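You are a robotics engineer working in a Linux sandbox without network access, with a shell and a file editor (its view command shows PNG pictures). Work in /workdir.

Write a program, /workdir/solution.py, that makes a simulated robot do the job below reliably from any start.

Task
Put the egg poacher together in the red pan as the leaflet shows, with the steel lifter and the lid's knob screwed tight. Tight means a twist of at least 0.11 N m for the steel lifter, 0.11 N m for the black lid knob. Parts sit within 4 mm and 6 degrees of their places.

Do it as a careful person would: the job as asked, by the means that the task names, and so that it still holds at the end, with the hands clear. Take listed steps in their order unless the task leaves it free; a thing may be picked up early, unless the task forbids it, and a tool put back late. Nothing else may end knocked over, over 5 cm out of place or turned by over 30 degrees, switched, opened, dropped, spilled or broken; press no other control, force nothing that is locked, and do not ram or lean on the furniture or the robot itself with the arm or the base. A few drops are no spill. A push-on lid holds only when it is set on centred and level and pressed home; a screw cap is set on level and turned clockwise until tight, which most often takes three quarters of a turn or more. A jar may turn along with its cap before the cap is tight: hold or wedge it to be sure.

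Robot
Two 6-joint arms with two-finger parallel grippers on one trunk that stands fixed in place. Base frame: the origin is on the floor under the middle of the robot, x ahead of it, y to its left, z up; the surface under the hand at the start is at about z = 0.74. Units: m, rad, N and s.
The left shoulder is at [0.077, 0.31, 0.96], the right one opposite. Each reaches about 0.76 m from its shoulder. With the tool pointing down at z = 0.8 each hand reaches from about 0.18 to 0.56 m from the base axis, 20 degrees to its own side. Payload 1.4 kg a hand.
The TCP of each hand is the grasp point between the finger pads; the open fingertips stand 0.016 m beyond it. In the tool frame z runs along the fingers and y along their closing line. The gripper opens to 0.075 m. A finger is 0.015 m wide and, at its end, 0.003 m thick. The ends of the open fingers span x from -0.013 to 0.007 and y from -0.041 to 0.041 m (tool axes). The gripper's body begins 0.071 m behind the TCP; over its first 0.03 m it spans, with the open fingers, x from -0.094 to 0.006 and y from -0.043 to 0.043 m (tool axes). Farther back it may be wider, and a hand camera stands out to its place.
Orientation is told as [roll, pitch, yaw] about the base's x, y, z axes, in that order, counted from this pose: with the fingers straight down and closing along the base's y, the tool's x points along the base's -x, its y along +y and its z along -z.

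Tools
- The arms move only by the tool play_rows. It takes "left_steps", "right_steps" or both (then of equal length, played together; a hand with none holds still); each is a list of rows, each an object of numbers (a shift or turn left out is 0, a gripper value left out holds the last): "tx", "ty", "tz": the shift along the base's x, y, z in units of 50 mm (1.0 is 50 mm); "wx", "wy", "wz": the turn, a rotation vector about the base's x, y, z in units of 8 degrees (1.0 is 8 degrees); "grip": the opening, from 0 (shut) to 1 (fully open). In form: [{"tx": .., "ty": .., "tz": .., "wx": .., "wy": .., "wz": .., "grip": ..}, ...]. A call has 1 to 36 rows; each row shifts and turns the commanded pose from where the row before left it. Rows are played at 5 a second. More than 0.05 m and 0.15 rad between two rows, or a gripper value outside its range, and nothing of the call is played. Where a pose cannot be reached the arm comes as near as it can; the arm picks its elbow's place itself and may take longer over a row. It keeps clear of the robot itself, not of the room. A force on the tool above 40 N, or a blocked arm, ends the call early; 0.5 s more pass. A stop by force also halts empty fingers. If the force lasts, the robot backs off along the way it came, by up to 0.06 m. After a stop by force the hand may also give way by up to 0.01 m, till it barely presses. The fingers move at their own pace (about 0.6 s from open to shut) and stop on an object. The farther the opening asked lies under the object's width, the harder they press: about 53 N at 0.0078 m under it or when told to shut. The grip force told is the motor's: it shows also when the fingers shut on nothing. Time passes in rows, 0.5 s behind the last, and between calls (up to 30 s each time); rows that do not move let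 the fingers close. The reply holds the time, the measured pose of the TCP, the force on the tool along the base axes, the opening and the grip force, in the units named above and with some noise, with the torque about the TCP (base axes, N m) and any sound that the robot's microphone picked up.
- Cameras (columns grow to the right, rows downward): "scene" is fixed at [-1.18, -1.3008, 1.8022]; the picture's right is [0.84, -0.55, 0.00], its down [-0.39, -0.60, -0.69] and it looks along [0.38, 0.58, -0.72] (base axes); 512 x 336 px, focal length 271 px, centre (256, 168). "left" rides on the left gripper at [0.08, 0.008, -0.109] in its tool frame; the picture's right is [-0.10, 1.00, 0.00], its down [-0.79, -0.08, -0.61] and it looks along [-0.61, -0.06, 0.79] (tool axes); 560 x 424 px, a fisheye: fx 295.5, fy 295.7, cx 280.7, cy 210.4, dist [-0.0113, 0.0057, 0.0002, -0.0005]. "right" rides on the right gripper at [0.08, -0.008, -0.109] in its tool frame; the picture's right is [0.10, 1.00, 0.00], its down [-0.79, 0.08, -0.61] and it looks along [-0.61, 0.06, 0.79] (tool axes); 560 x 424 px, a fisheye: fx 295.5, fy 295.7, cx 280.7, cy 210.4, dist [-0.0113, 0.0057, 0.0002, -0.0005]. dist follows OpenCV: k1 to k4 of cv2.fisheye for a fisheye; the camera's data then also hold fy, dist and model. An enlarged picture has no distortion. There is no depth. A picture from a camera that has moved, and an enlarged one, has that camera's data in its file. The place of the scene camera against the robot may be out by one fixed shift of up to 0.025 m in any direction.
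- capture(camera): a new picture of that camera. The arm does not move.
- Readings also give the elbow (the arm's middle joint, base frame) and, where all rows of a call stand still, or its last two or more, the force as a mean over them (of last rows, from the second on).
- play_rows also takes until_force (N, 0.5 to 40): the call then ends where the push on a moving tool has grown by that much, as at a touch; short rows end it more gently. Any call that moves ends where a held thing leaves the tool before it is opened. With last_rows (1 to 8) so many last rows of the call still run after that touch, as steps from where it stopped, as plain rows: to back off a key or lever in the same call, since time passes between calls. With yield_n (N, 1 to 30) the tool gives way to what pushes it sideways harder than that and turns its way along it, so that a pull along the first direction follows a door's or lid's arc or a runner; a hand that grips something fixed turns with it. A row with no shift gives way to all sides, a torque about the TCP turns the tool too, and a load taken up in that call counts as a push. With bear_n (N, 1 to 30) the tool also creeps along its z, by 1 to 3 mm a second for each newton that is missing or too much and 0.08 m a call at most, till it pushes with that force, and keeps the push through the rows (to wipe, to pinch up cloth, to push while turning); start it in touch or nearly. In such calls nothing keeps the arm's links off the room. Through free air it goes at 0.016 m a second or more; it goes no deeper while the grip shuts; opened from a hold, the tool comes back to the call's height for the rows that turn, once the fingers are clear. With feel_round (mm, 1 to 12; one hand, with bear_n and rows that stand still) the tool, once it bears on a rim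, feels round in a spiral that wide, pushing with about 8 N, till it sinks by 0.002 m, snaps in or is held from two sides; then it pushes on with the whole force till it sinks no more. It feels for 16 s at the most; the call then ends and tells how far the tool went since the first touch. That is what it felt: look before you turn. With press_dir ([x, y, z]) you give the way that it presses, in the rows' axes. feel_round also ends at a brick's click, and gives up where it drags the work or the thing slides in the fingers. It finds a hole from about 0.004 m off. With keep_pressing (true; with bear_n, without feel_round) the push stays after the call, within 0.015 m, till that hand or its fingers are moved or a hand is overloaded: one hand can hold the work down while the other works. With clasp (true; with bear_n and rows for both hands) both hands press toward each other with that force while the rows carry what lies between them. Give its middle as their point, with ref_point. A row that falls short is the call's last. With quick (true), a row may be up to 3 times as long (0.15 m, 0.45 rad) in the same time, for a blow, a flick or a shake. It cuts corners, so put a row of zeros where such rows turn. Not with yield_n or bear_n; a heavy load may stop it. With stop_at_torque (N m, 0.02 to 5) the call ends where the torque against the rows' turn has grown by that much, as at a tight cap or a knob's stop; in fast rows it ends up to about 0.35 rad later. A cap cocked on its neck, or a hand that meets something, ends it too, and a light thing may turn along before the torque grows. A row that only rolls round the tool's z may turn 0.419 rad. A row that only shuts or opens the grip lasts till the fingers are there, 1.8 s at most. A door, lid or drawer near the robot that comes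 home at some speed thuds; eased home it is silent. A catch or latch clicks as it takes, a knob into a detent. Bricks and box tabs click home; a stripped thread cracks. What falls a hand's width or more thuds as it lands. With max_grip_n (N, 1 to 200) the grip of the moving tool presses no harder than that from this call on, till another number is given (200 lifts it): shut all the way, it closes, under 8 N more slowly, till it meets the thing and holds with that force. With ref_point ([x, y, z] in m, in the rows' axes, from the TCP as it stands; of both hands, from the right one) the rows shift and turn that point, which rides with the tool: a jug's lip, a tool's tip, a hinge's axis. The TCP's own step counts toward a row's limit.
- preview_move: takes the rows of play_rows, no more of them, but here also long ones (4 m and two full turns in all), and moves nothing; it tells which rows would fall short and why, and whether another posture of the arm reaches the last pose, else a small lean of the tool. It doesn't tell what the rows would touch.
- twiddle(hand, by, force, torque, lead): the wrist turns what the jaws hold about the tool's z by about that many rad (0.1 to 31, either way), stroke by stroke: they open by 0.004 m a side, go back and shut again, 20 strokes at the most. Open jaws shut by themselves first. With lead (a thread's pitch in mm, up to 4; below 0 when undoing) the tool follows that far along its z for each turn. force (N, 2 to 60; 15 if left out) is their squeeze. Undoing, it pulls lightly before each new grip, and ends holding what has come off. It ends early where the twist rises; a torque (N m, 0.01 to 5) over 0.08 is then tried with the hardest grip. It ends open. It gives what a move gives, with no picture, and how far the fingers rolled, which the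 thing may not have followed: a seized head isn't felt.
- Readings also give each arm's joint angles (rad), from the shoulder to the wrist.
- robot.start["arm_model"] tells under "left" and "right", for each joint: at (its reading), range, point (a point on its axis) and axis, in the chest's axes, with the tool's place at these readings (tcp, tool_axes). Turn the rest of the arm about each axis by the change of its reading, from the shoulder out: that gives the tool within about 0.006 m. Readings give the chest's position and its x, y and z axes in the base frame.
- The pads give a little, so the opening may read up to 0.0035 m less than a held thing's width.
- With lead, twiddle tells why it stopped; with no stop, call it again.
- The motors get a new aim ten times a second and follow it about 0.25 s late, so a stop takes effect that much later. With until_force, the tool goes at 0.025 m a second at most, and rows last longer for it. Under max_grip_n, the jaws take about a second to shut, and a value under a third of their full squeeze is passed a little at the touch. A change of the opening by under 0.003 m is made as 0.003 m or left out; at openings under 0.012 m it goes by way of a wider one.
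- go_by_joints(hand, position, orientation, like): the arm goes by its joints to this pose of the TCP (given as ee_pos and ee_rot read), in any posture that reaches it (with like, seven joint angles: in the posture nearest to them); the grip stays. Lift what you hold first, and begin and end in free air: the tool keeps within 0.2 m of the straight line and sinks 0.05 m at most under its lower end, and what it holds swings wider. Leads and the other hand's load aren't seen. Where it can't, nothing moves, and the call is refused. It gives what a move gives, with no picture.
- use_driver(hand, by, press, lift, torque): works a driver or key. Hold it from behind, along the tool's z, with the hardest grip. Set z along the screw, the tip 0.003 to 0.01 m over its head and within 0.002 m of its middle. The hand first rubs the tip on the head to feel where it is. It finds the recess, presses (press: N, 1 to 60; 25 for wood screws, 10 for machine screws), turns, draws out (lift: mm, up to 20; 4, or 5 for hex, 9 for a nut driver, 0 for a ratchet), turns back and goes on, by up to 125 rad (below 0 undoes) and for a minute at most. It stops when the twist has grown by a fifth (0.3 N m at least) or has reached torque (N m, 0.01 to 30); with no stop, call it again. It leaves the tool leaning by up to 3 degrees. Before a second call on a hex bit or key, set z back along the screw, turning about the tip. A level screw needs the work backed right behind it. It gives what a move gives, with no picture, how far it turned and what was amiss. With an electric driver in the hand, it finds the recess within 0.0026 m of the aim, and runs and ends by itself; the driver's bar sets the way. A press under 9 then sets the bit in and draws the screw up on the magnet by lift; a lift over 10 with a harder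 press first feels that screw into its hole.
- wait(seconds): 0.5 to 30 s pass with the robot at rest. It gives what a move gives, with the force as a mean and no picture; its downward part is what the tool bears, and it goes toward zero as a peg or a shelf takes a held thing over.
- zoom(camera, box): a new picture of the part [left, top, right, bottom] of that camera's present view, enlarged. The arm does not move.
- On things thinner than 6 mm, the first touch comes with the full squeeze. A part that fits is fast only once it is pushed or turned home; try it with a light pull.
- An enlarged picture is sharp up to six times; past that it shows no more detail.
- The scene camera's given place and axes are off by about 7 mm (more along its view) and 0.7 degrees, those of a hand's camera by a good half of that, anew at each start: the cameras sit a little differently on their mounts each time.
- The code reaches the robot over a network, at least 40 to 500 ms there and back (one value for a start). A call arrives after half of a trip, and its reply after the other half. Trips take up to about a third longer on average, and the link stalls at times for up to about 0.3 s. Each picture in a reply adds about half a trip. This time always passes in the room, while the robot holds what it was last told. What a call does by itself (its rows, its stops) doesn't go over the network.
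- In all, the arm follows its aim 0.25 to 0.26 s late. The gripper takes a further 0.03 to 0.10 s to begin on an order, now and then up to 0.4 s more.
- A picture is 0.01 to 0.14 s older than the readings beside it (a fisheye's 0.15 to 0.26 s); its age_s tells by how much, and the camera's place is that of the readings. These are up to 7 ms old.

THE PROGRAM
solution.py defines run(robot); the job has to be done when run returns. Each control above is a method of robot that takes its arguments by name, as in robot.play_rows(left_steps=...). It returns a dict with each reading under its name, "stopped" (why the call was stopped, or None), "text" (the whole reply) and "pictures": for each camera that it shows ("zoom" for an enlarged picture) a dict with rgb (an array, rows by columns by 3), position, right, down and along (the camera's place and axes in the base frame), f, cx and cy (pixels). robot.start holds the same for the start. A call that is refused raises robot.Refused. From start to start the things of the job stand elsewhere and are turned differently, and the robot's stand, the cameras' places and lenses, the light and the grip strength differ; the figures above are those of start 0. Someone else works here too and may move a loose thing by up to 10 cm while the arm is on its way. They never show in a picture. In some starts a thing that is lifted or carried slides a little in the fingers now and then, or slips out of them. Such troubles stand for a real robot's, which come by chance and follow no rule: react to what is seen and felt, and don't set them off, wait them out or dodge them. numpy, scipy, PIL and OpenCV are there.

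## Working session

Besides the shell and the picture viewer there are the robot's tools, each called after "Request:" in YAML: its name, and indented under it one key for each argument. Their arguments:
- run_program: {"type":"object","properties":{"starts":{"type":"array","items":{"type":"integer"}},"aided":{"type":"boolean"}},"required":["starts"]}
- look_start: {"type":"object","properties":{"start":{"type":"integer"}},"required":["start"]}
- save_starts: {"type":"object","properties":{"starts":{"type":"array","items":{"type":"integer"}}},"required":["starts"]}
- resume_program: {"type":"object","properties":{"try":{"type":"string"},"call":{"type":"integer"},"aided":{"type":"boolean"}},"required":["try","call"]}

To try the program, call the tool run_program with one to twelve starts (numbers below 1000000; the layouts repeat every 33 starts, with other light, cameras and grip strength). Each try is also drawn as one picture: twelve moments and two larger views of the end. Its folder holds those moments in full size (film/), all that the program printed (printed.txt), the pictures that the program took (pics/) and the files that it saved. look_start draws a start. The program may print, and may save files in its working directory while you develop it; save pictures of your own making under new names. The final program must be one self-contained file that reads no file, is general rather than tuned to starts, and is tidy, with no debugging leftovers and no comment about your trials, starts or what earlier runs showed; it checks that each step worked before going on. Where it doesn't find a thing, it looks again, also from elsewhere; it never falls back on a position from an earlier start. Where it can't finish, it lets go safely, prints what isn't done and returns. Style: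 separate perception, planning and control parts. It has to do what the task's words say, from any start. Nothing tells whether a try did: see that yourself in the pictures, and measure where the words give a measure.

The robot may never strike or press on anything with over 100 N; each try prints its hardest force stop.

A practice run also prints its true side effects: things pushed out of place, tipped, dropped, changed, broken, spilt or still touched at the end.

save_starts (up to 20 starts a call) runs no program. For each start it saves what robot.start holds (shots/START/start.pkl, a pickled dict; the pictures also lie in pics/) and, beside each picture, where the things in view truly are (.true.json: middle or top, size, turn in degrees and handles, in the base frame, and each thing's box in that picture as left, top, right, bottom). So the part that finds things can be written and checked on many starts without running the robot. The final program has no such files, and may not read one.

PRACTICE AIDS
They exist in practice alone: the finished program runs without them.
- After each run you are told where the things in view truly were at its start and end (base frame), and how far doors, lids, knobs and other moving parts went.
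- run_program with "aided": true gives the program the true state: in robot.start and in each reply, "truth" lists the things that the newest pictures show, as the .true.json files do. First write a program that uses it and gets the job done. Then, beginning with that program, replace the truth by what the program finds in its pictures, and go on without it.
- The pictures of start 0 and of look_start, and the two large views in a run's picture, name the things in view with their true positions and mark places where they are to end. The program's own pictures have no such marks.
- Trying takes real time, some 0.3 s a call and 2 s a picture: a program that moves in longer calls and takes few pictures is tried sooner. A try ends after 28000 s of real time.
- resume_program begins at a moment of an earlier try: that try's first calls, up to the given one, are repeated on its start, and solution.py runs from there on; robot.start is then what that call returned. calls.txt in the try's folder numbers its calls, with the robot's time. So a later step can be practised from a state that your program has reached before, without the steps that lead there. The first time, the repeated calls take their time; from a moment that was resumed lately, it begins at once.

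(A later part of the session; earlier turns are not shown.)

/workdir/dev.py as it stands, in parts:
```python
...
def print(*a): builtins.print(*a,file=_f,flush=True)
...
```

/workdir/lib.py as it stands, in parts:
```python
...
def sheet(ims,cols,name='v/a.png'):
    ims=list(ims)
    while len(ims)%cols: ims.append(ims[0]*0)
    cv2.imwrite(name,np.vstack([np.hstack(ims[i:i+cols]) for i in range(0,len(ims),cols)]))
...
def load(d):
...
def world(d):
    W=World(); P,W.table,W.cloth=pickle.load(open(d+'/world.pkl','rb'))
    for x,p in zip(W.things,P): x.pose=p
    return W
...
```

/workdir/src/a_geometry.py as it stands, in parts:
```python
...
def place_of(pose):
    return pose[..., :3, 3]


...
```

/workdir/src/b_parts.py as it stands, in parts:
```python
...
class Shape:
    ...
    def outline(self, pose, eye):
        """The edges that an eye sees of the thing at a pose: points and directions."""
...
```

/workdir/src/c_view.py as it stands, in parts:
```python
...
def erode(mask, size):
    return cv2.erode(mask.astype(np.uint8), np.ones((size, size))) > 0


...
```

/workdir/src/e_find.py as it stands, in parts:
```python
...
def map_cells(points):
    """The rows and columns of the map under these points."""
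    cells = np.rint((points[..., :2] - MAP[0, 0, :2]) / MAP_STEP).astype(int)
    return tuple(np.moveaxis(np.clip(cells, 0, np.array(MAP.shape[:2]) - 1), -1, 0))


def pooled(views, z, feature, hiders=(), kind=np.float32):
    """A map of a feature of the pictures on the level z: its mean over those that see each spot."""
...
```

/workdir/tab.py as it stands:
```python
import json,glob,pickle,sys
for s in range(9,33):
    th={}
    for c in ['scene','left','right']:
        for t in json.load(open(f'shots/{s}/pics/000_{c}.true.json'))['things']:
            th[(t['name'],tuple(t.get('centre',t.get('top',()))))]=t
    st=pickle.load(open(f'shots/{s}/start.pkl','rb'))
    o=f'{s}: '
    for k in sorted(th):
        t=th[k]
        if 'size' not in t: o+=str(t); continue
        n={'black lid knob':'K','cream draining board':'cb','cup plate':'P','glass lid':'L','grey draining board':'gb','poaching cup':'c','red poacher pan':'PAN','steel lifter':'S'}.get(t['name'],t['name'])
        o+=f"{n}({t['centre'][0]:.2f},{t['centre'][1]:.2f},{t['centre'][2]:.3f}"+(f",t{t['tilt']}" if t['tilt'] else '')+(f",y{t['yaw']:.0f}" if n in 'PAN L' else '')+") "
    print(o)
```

View /workdir/start0/pics/000_scene.png

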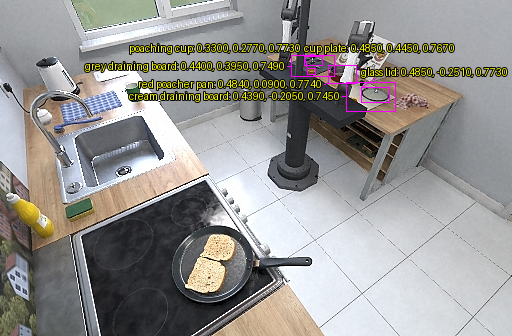

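```bash
cd /workdir; sed -i 's/range(9,33)/range(0,33)/' tab.py; python3 tab.py | sed 's/leaflet([^)]*)//; s/[a-z ]*napkin([^)]*)//; s/cb([^)]*)//; s/gb([^)]*)//' | sed 's/0\././g'; cat > t17.py <<'E'
from lib import *
ims=[]
for n in (0,5,6):
    d='runs/022_start%d'%n
    V,models,L=load(d); W=world(d)
    im=np.dstack([pooled(V,0.752,lambda i,_:i[...,k]) for k in (2,1,0)])
    im=np.uint8(np.clip(im*1.2,0,255))
    for t in W.things:
        if t.pose is not None:
            p,_=t.shape.outline(t.pose,place_of(t.pose)+3*Z); im[map_cells(p)]=(255,0,255)
    im[W.cloth&~erode(W.cloth,3)]=(0,255,0); im[W.table&~erode(W.table,3)]=(255,255,0)
    ims.append(cv2.resize(im[50:430][::-1,::-1],None,fx=1.4,fy=1.4))
sheet(ims,1)
E
python3 t17.py
```

```text
0: K(.51,-.10,.767)  P(.48,.45,.767,y-88) L(.48,-.25,.773,y-90)  c(.26,-.07,.763) c(.27,-.24,.767,t17) c(.28,.17,.763) c(.33,.28,.773) PAN(.48,.09,.774,y-90) S(.43,.31,.762,t91) 
1: K(.60,-.07,.767)  P(.52,.42,.767,y-85) L(.54,-.24,.773,y-87)  c(.33,-.07,.773) c(.36,.29,.773) c(.48,-.07,.773) c(.54,.26,.773) PAN(.53,.09,.774,y-90) S(.38,.09,.752,t91) 
2: K(.57,-.16,.767)  P(.51,.35,.767,y-89) L(.54,-.35,.773,y-90)  c(.33,-.09,.763) c(.33,.26,.773) c(.39,-.23,.773) c(.46,.16,.773) PAN(.52,-.00,.774,y-86) S(.56,.23,.762,t91) 
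3: K(.59,-.14,.767)  P(.52,.37,.767,y-90) L(.54,-.30,.773,y-90)  c(.35,-.20,.773) c(.37,.20,.773) c(.47,.23,.773) c(.48,-.11,.773) PAN(.53,.04,.774,y-90) S(.35,-.03,.752,t81) 
4: K(.46,-.11,.767)  P(.48,.36,.767,y-89) L(.49,-.29,.773,y-90)  c(.27,.05,.763) c(.28,-.09,.767,t17) c(.34,.30,.773) c(.37,-.14,.773) PAN(.47,.04,.774,y-88) S(.49,.17,.762,t91) 
5: K(.39,-.10,.767)  P(.52,.45,.767,y-90) L(.38,-.27,.773,y-105)  c(.33,.01,.763) c(.35,.27,.773) c(.48,.27,.773) c(.63,-.19,.769,t26) PAN(.53,.09,.774,y-88) S(.34,.09,.752,t81) 
6: K(.53,.05,.757,t180)  P(.46,.48,.767,y-88) L(.52,-.20,.773,y-94)  c(.27,.24,.763) c(.27,.37,.773) c(.29,-.19,.773) c(.32,-.01,.773) PAN(.47,.16,.774,y-93) S(.47,.37,.762,t91) 
7: K(.36,.04,.757)  P(.52,.50,.767,y-96) L(.54,-.20,.773,y-90)  c(.32,-.21,.767,t16) c(.32,-.04,.768,t18) c(.35,.13,.763) c(.53,.31,.773) PAN(.53,.14,.774,y-90) S(.32,.35,.762,t91) 
8: K(.57,-.10,.767)  P(.47,.45,.767,y-91) L(.48,-.25,.773,y-90)  c(.25,.40,.767,t16) c(.27,.03,.763) c(.27,-.11,.768,t21) c(.30,.29,.773) PAN(.48,.09,.774,y-90) S(.43,.21,.752,t81) 
9: K(.46,-.15,.767)  P(.43,.39,.767,y-89) L(.43,-.30,.773,y-90)  {'name': 'napkin', 'centre': [.576, -.52, .763], 'corners': [[.467, -.545, .746], [.617, -.616, .748], [.662, -.49, .75], [.457, -.433, .743]], 'top_z': .819, 'own_corners': [[.583, -.535, .741], [.639, -.601, .745], [.652, -.529, .771], [.457, -.433, .743]], 'lies_open': .23, 'box': [62, 157, 151, 262]}c(.21,-.14,.763) c(.22,.28,.769,t25) c(.24,-.04,.763) c(.28,-.24,.773) PAN(.43,.04,.774,y-90) S(.50,.18,.751,t81) 
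10: K(.56,.00,.767)  P(.53,.48,.767,y-93) L(.54,-.18,.773,y-91)  c(.30,.33,.768,t18) c(.33,.03,.763) c(.41,.31,.773) c(.48,-.02,.773) PAN(.53,.14,.774,y-90) S(.51,.35,.762,t91) 
11: K(.45,-.21,.767)  P(.51,.50,.767,y-90) L(.64,-.19,.773,y3)  c(.32,.07,.763) c(.34,.19,.763) c(.35,-.07,.773) c(.40,.33,.773) PAN(.53,.14,.774,y-90) S(.53,.36,.762,t91) 
12: K(.32,-.12,.757)  P(.53,.38,.767,y-91) L(.54,-.30,.773,y-90)  c(.34,.04,.763) c(.37,.22,.773) c(.38,-.33,.773) c(.56,-.12,.773) PAN(.53,.04,.774,y-90) S(.49,.22,.762,t91) 
13: K(.58,-.01,.767)  P(.59,.48,.767,y-91) L(.49,-.25,.773,y94) c(.36,.36,.767,t14) c(.38,.09,.763) c(.41,-.09,.773) c(.47,.33,.773) PAN(.58,.14,.774,y-90) S(.46,.50,.762,t91) 
14: K(.46,.07,.757,t70)  P(.46,.55,.767,y-82) L(.58,-.15,.772,t6,y-2)   c(.25,-.12,.768,t19) c(.32,.47,.773) c(.36,.01,.773) c(.37,.36,.773) PAN(.48,.19,.774,y-90) S(.48,.44,.762,t91) 
15: K(.36,-.11,.767)  P(.53,.45,.767,y-93) L(.54,-.25,.773,y-90)  c(.34,.06,.763) c(.37,-.26,.773) c(.45,.30,.773) c(.50,-.08,.773) PAN(.53,.09,.774,y-90) S(.62,.33,.762,t91) 
16: K(.62,.04,.767)  P(.53,.52,.767,y-94) L(.54,-.15,.773,y-90)  c(.30,.36,.767,t17) c(.32,-.11,.768,t17) c(.39,.02,.773) c(.57,.36,.773) PAN(.52,.20,.774,y-90) S(.67,.47,.752,t81) 
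17: K(.45,-.03,.767) P(.57,.48,.767,y-90) L(.46,-.24,.773,y98)  c(.35,.39,.769,t23) c(.36,-.04,.769,t25) c(.54,.30,.773) c(.54,-.05,.773) PAN(.56,.12,.774,y-88) S(.41,.51,.762,t91) 
18: K(.37,-.10,.767)  P(.48,.42,.767,y-92) L(.49,-.25,.773,y-90)  c(.25,.25,.767,t17) c(.32,.45,.773) c(.32,-.25,.773) c(.46,-.09,.773) PAN(.46,.08,.774,y-84) S(.31,.38,.761,t81) 
19: K(.55,-.01,.767)  P(.46,.50,.767,y-90) L(.48,-.20,.773,y-90)  c(.29,.01,.768,t19) c(.29,.21,.763) c(.42,-.05,.773) c(.42,.33,.773) PAN(.48,.14,.774,y-90) S(.55,.32,.762,t91) 
20: K(.34,.13,.757)  P(.53,.45,.767,y-91) L(.54,-.25,.773,y-90)  c(.33,.03,.763) c(.39,-.27,.773) c(.39,.28,.773) c(.52,.26,.773) PAN(.53,.09,.774,y-90) S(.61,.29,.762,t91) 
21: K(.48,-.19,.767)  P(.58,.35,.767,y-91) L(.58,-.35,.773,y-90)  c(.37,-.20,.767,t17) c(.37,.02,.763) c(.42,-.29,.773) c(.46,.16,.773) PAN(.57,-.04,.774,y-92) S(.42,.26,.762,t91) 
22: K(.24,.00,.757)  P(.44,.38,.767,y-90) L(.44,-.31,.773,y-89)  c(.23,-.25,.769,t24) c(.27,.34,.773) c(.36,.19,.773) c(.41,-.16,.773) PAN(.42,.03,.774,y-93) S(.48,.25,.762,t91) 
23: K(.34,-.25,.767)  P(.47,.40,.767,y-89) L(.48,-.30,.773,y-90)   c(.28,-.08,.763) c(.31,.29,.773) c(.44,.22,.773) c(.56,-.12,.773) PAN(.48,.04,.774,y-90) S(.31,.12,.752,t81) 
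24: K(.45,-.34,.767)  P(.52,.38,.767,y-87) L(.59,-.29,.773,y-90)  c(.30,-.27,.769,t24) c(.32,.16,.763) c(.35,.33,.773) c(.47,-.13,.773) PAN(.53,.05,.774,y-92) S(.55,.22,.762,t91) 
25: K(.51,-.16,.767)  P(.47,.39,.767,y-93) L(.48,-.30,.773,y-90)  c(.29,-.04,.763) c(.29,-.29,.773) c(.30,.31,.773) c(.42,-.14,.773) PAN(.48,.04,.774,y-90) S(.30,.05,.752,t81) 
26: K(.47,.01,.767)  P(.49,.53,.767,y-90) L(.48,-.15,.773,y-90)   c(.27,.37,.768,t18) c(.32,-.16,.773) c(.37,.32,.769,t25) c(.40,.03,.773) PAN(.48,.19,.774,y-90) S(.25,.46,.752,t81) 
27: K(.54,-.03,.767)  P(.52,.48,.767,y-95) L(.54,-.20,.773,y-90)  c(.29,.49,.763) c(.35,-.01,.773) c(.36,-.23,.773) c(.39,.30,.773) PAN(.53,.14,.774,y-90) S(.64,.26,.752,t81) 
28: K(.51,-.08,.757,t70)  P(.49,.38,.767,y-89) L(.49,-.25,.773,y88)  c(.28,-.08,.763) c(.29,.16,.767,t13) c(.31,-.25,.773) c(.38,-.09,.769,t23) PAN(.48,.04,.774,y-90) S(.36,.32,.762,t91) 
29: K(.37,-.20,.767)  P(.54,.43,.767,y-90) L(.54,-.25,.773,y-90)  c(.34,.07,.763) c(.36,-.08,.773) c(.38,.26,.773) c(.59,.24,.773) PAN(.53,.09,.774,y-90) S(.31,.42,.752,t81) 
30: K(.59,.10,.757,t180)  P(.54,.54,.767,y-90) L(.54,-.15,.773,y-90)  c(.32,.23,.763) c(.36,.07,.763) c(.49,-.00,.773) c(.52,.35,.773) PAN(.53,.19,.774,y-90) S(.63,.39,.762,t91) 
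31: K(.37,-.08,.757)  P(.52,.40,.767,y-95) L(.54,-.30,.773,y-90)  c(.32,-.28,.768,t17) c(.34,.28,.773) c(.34,.02,.763) c(.48,.25,.773) PAN(.53,.04,.774,y-90) S(.71,.35,.752,t91) 
32: K(.31,-.05,.757)  P(.50,.50,.767,y-88) L(.54,-.20,.773,y-90)  c(.32,-.22,.769,t24) c(.34,.07,.763) c(.34,.44,.773) c(.36,.33,.773) PAN(.53,.14,.774,y-90) S(.48,.30,.762,t91) 
```

View /workdir/v/a.png

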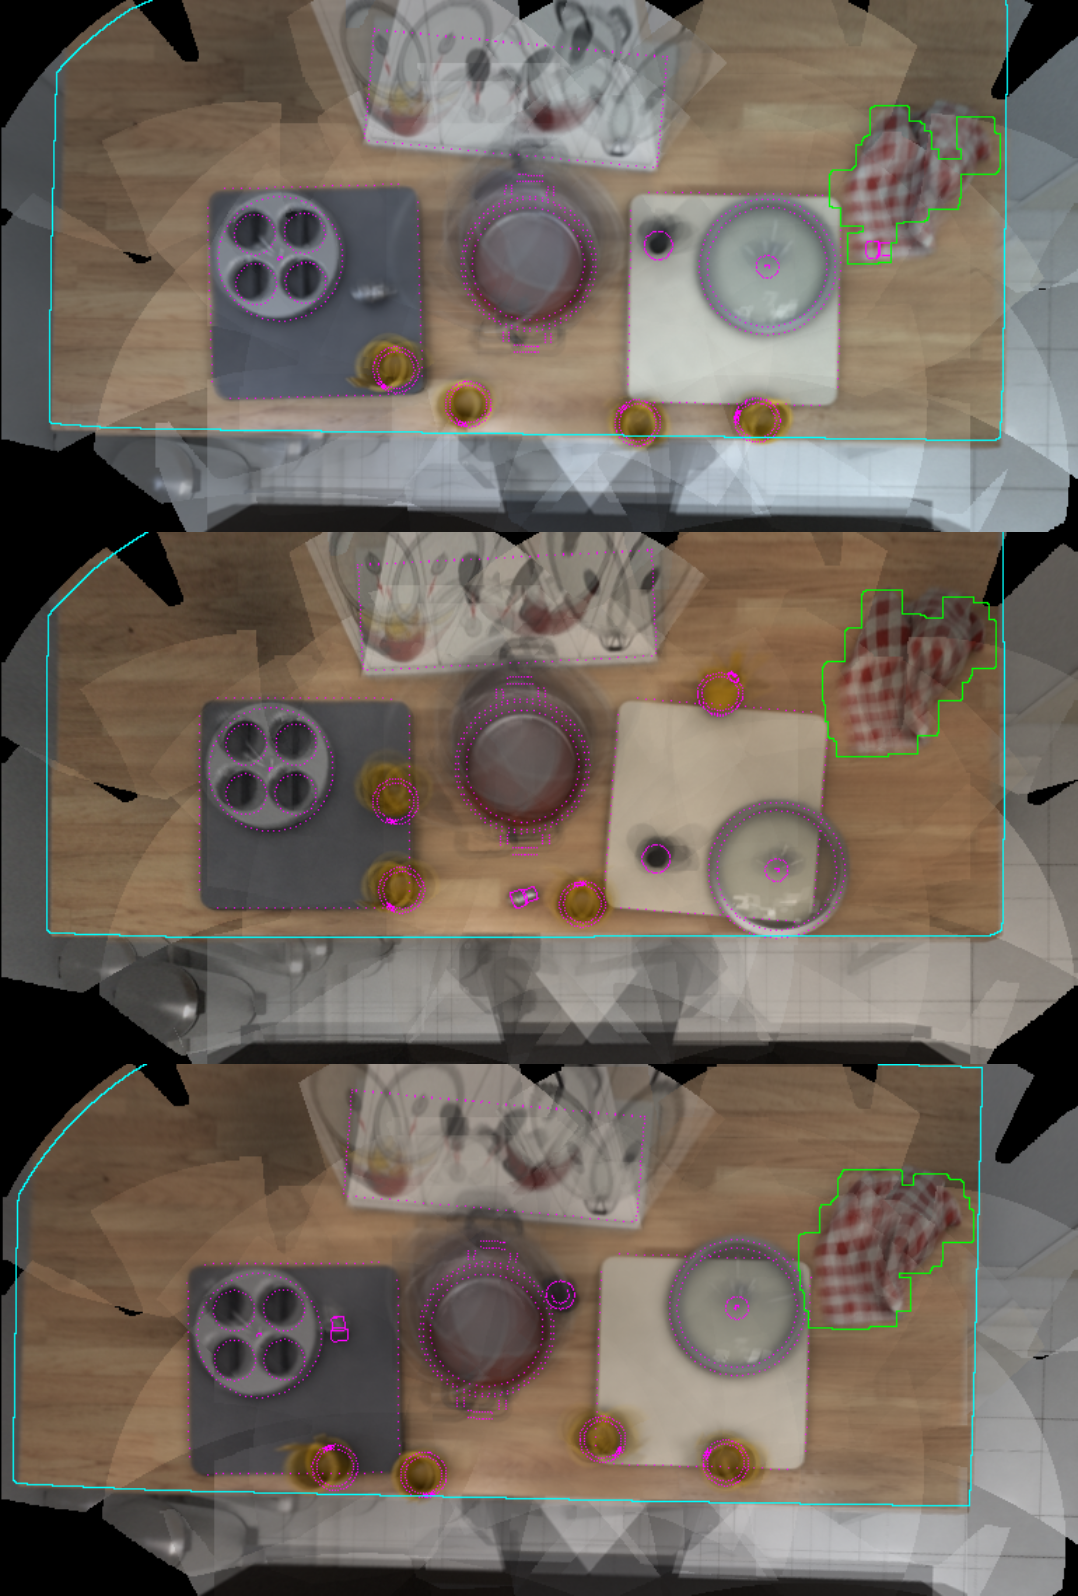

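```bash
cd /workdir; python3 - <<'E'
import json
for s,n in ((31,'steel lifter'),(14,'black lid knob'),(0,'poaching cup'),(0,'grey draining board'),(0,'leaflet')):
    for c in ['left','right','scene']:
        x=[t for t in json.load(open(f'shots/{s}/pics/000_{c}.true.json'))['things'] if t['name']==n]
        if x: print(x[0]); break
E
grep -h -i -E "plate|F \[" runs/01[2-4]*/log.txt | grep -i -E "lift|held|squeez" | cut -c1-220 | head -20; sed -n 1,60p e/e8.py | cut -c1-250
```

```text
{'name': 'steel lifter', 'centre': [0.713, 0.351, 0.752], 'size': [0.024, 0.024, 0.034], 'yaw': 37.0, 'tilt': 91, 'foot_top_z': [0.736, 0.768], 'box': [233, 302, 251, 317]}
{'name': 'black lid knob', 'centre': [0.458, 0.067, 0.757], 'size': [0.04, 0.04, 0.034], 'yaw': 0.0, 'tilt': 70, 'foot_top_z': [0.725, 0.789], 'box': [150, 198, 178, 226]}
{'name': 'poaching cup', 'centre': [0.33, 0.277, 0.773], 'size': [0.065, 0.065, 0.046], 'yaw': 139.0, 'tilt': 0, 'foot_top_z': [0.75, 0.796], 'box': [124, 125, 171, 173]}
{'name': 'grey draining board', 'centre': [0.44, 0.395, 0.749], 'size': [0.3, 0.3, 0.019], 'yaw': -88.0, 'tilt': 0, 'foot_top_z': [0.74, 0.759], 'box': [125, 82, 348, 268]}
squeezed t 153.7 [0.4378, 0.3181, 0.7829] [ 8.17  1.31 14.22 -3.02 -0.25  1.79] F [-6.0, 3.26, 30.32] M [-0.05  0.02  0.02] 0.024 0.0 stopped in row 1 (left hand): the force on the tool passed its limit at 40 N (the read
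squeezed t 197.1 [0.4345, 0.3087, 0.783] [ 0.02 -0.22 -1.42 -0.08  1.24 -0.4 ] F [0.08, -0.18, 0.19] M [0.02 0.02 0.01] 0.0 29.8 None
STATE {'pan': [[0.99982, 0.01761, 0.00732, 0.48205], [-0.01766, 0.99982, 0.00673, 0.08356], [-0.0072, -0.00686, 0.99995, 0.74002], [0.0, 0.0, 0.0, 1.0]], 'plate': [[0.999756, 0.017773, -0.013011, 0.480905], [-0.017662, 0
squeezed t 150.6 [0.4298, 0.3161, 0.7687] [-1.26 -0.5  -0.85  0.23  0.55 -0.07] F [0.08, 0.0, 0.02] M [-0.02 -0.03  0.01] 0.0224 36.8 None
squeezed t 187.6 [0.3483, 0.3921, 0.7852] [ 0.02  0.25 -0.2  -0.    0.11  0.32] F [0.06, 0.04, 0.17] M [-0.01  0.01  0.03] 0.0224 31.1 None
STATE {'pan': [[0.99982, 0.01761, 0.00732, 0.48205], [-0.01766, 0.99982, 0.00673, 0.08356], [-0.0072, -0.00686, 0.99995, 0.74002], [0.0, 0.0, 0.0, 1.0]], 'plate': [[0.999783, 0.018776, -0.008808, 0.481348], [-0.018765, 0
def run(robot):
    H,S=restore(robot); h=H['left']
    plate=S.plate; held=S.held
    h.step([[0,0,-0.002,0,0,0]]*8,rest=2)
    z=0.0088; P=D(15); a0=D(-25)
    def T(az): return grasp(place_of(plate)+[0,0,z+0.025],a0+az,P)
    for k in range(26):
        if k:
            h.open_to(0.036)
            path=np.array([T(a) for a in np.linspace(yaw_of(h.pose@TOOL_DOWN)-a0,D(60),20)])
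            h.follow(np.r_[[h.q],h.model.joints(path)[1:]]); h.settle(T(D(60)),within=0.7*MM); h.squeeze(30); show(h,'grip',T(D(60)))
        n=18 if k else 9
        ref=(h.pose[:3,:3]@PAD).tolist()
        h.step([[0,0,0,0,0,0]]*3+[[0,0,0,0,0,-120/18*DEG]]*n,rest=2,ref_point=ref,bear_n=8,press_dir=[0,0,-1],stop_at_torque=0.2)
        show(h,'  end',T(D(-60))); print('     ',extra(h))
        stopped=h.reply['stopped']
        z-=0.00033
        if k%3==0 or stopped: tr(robot)
        if stopped: break
    save()
```

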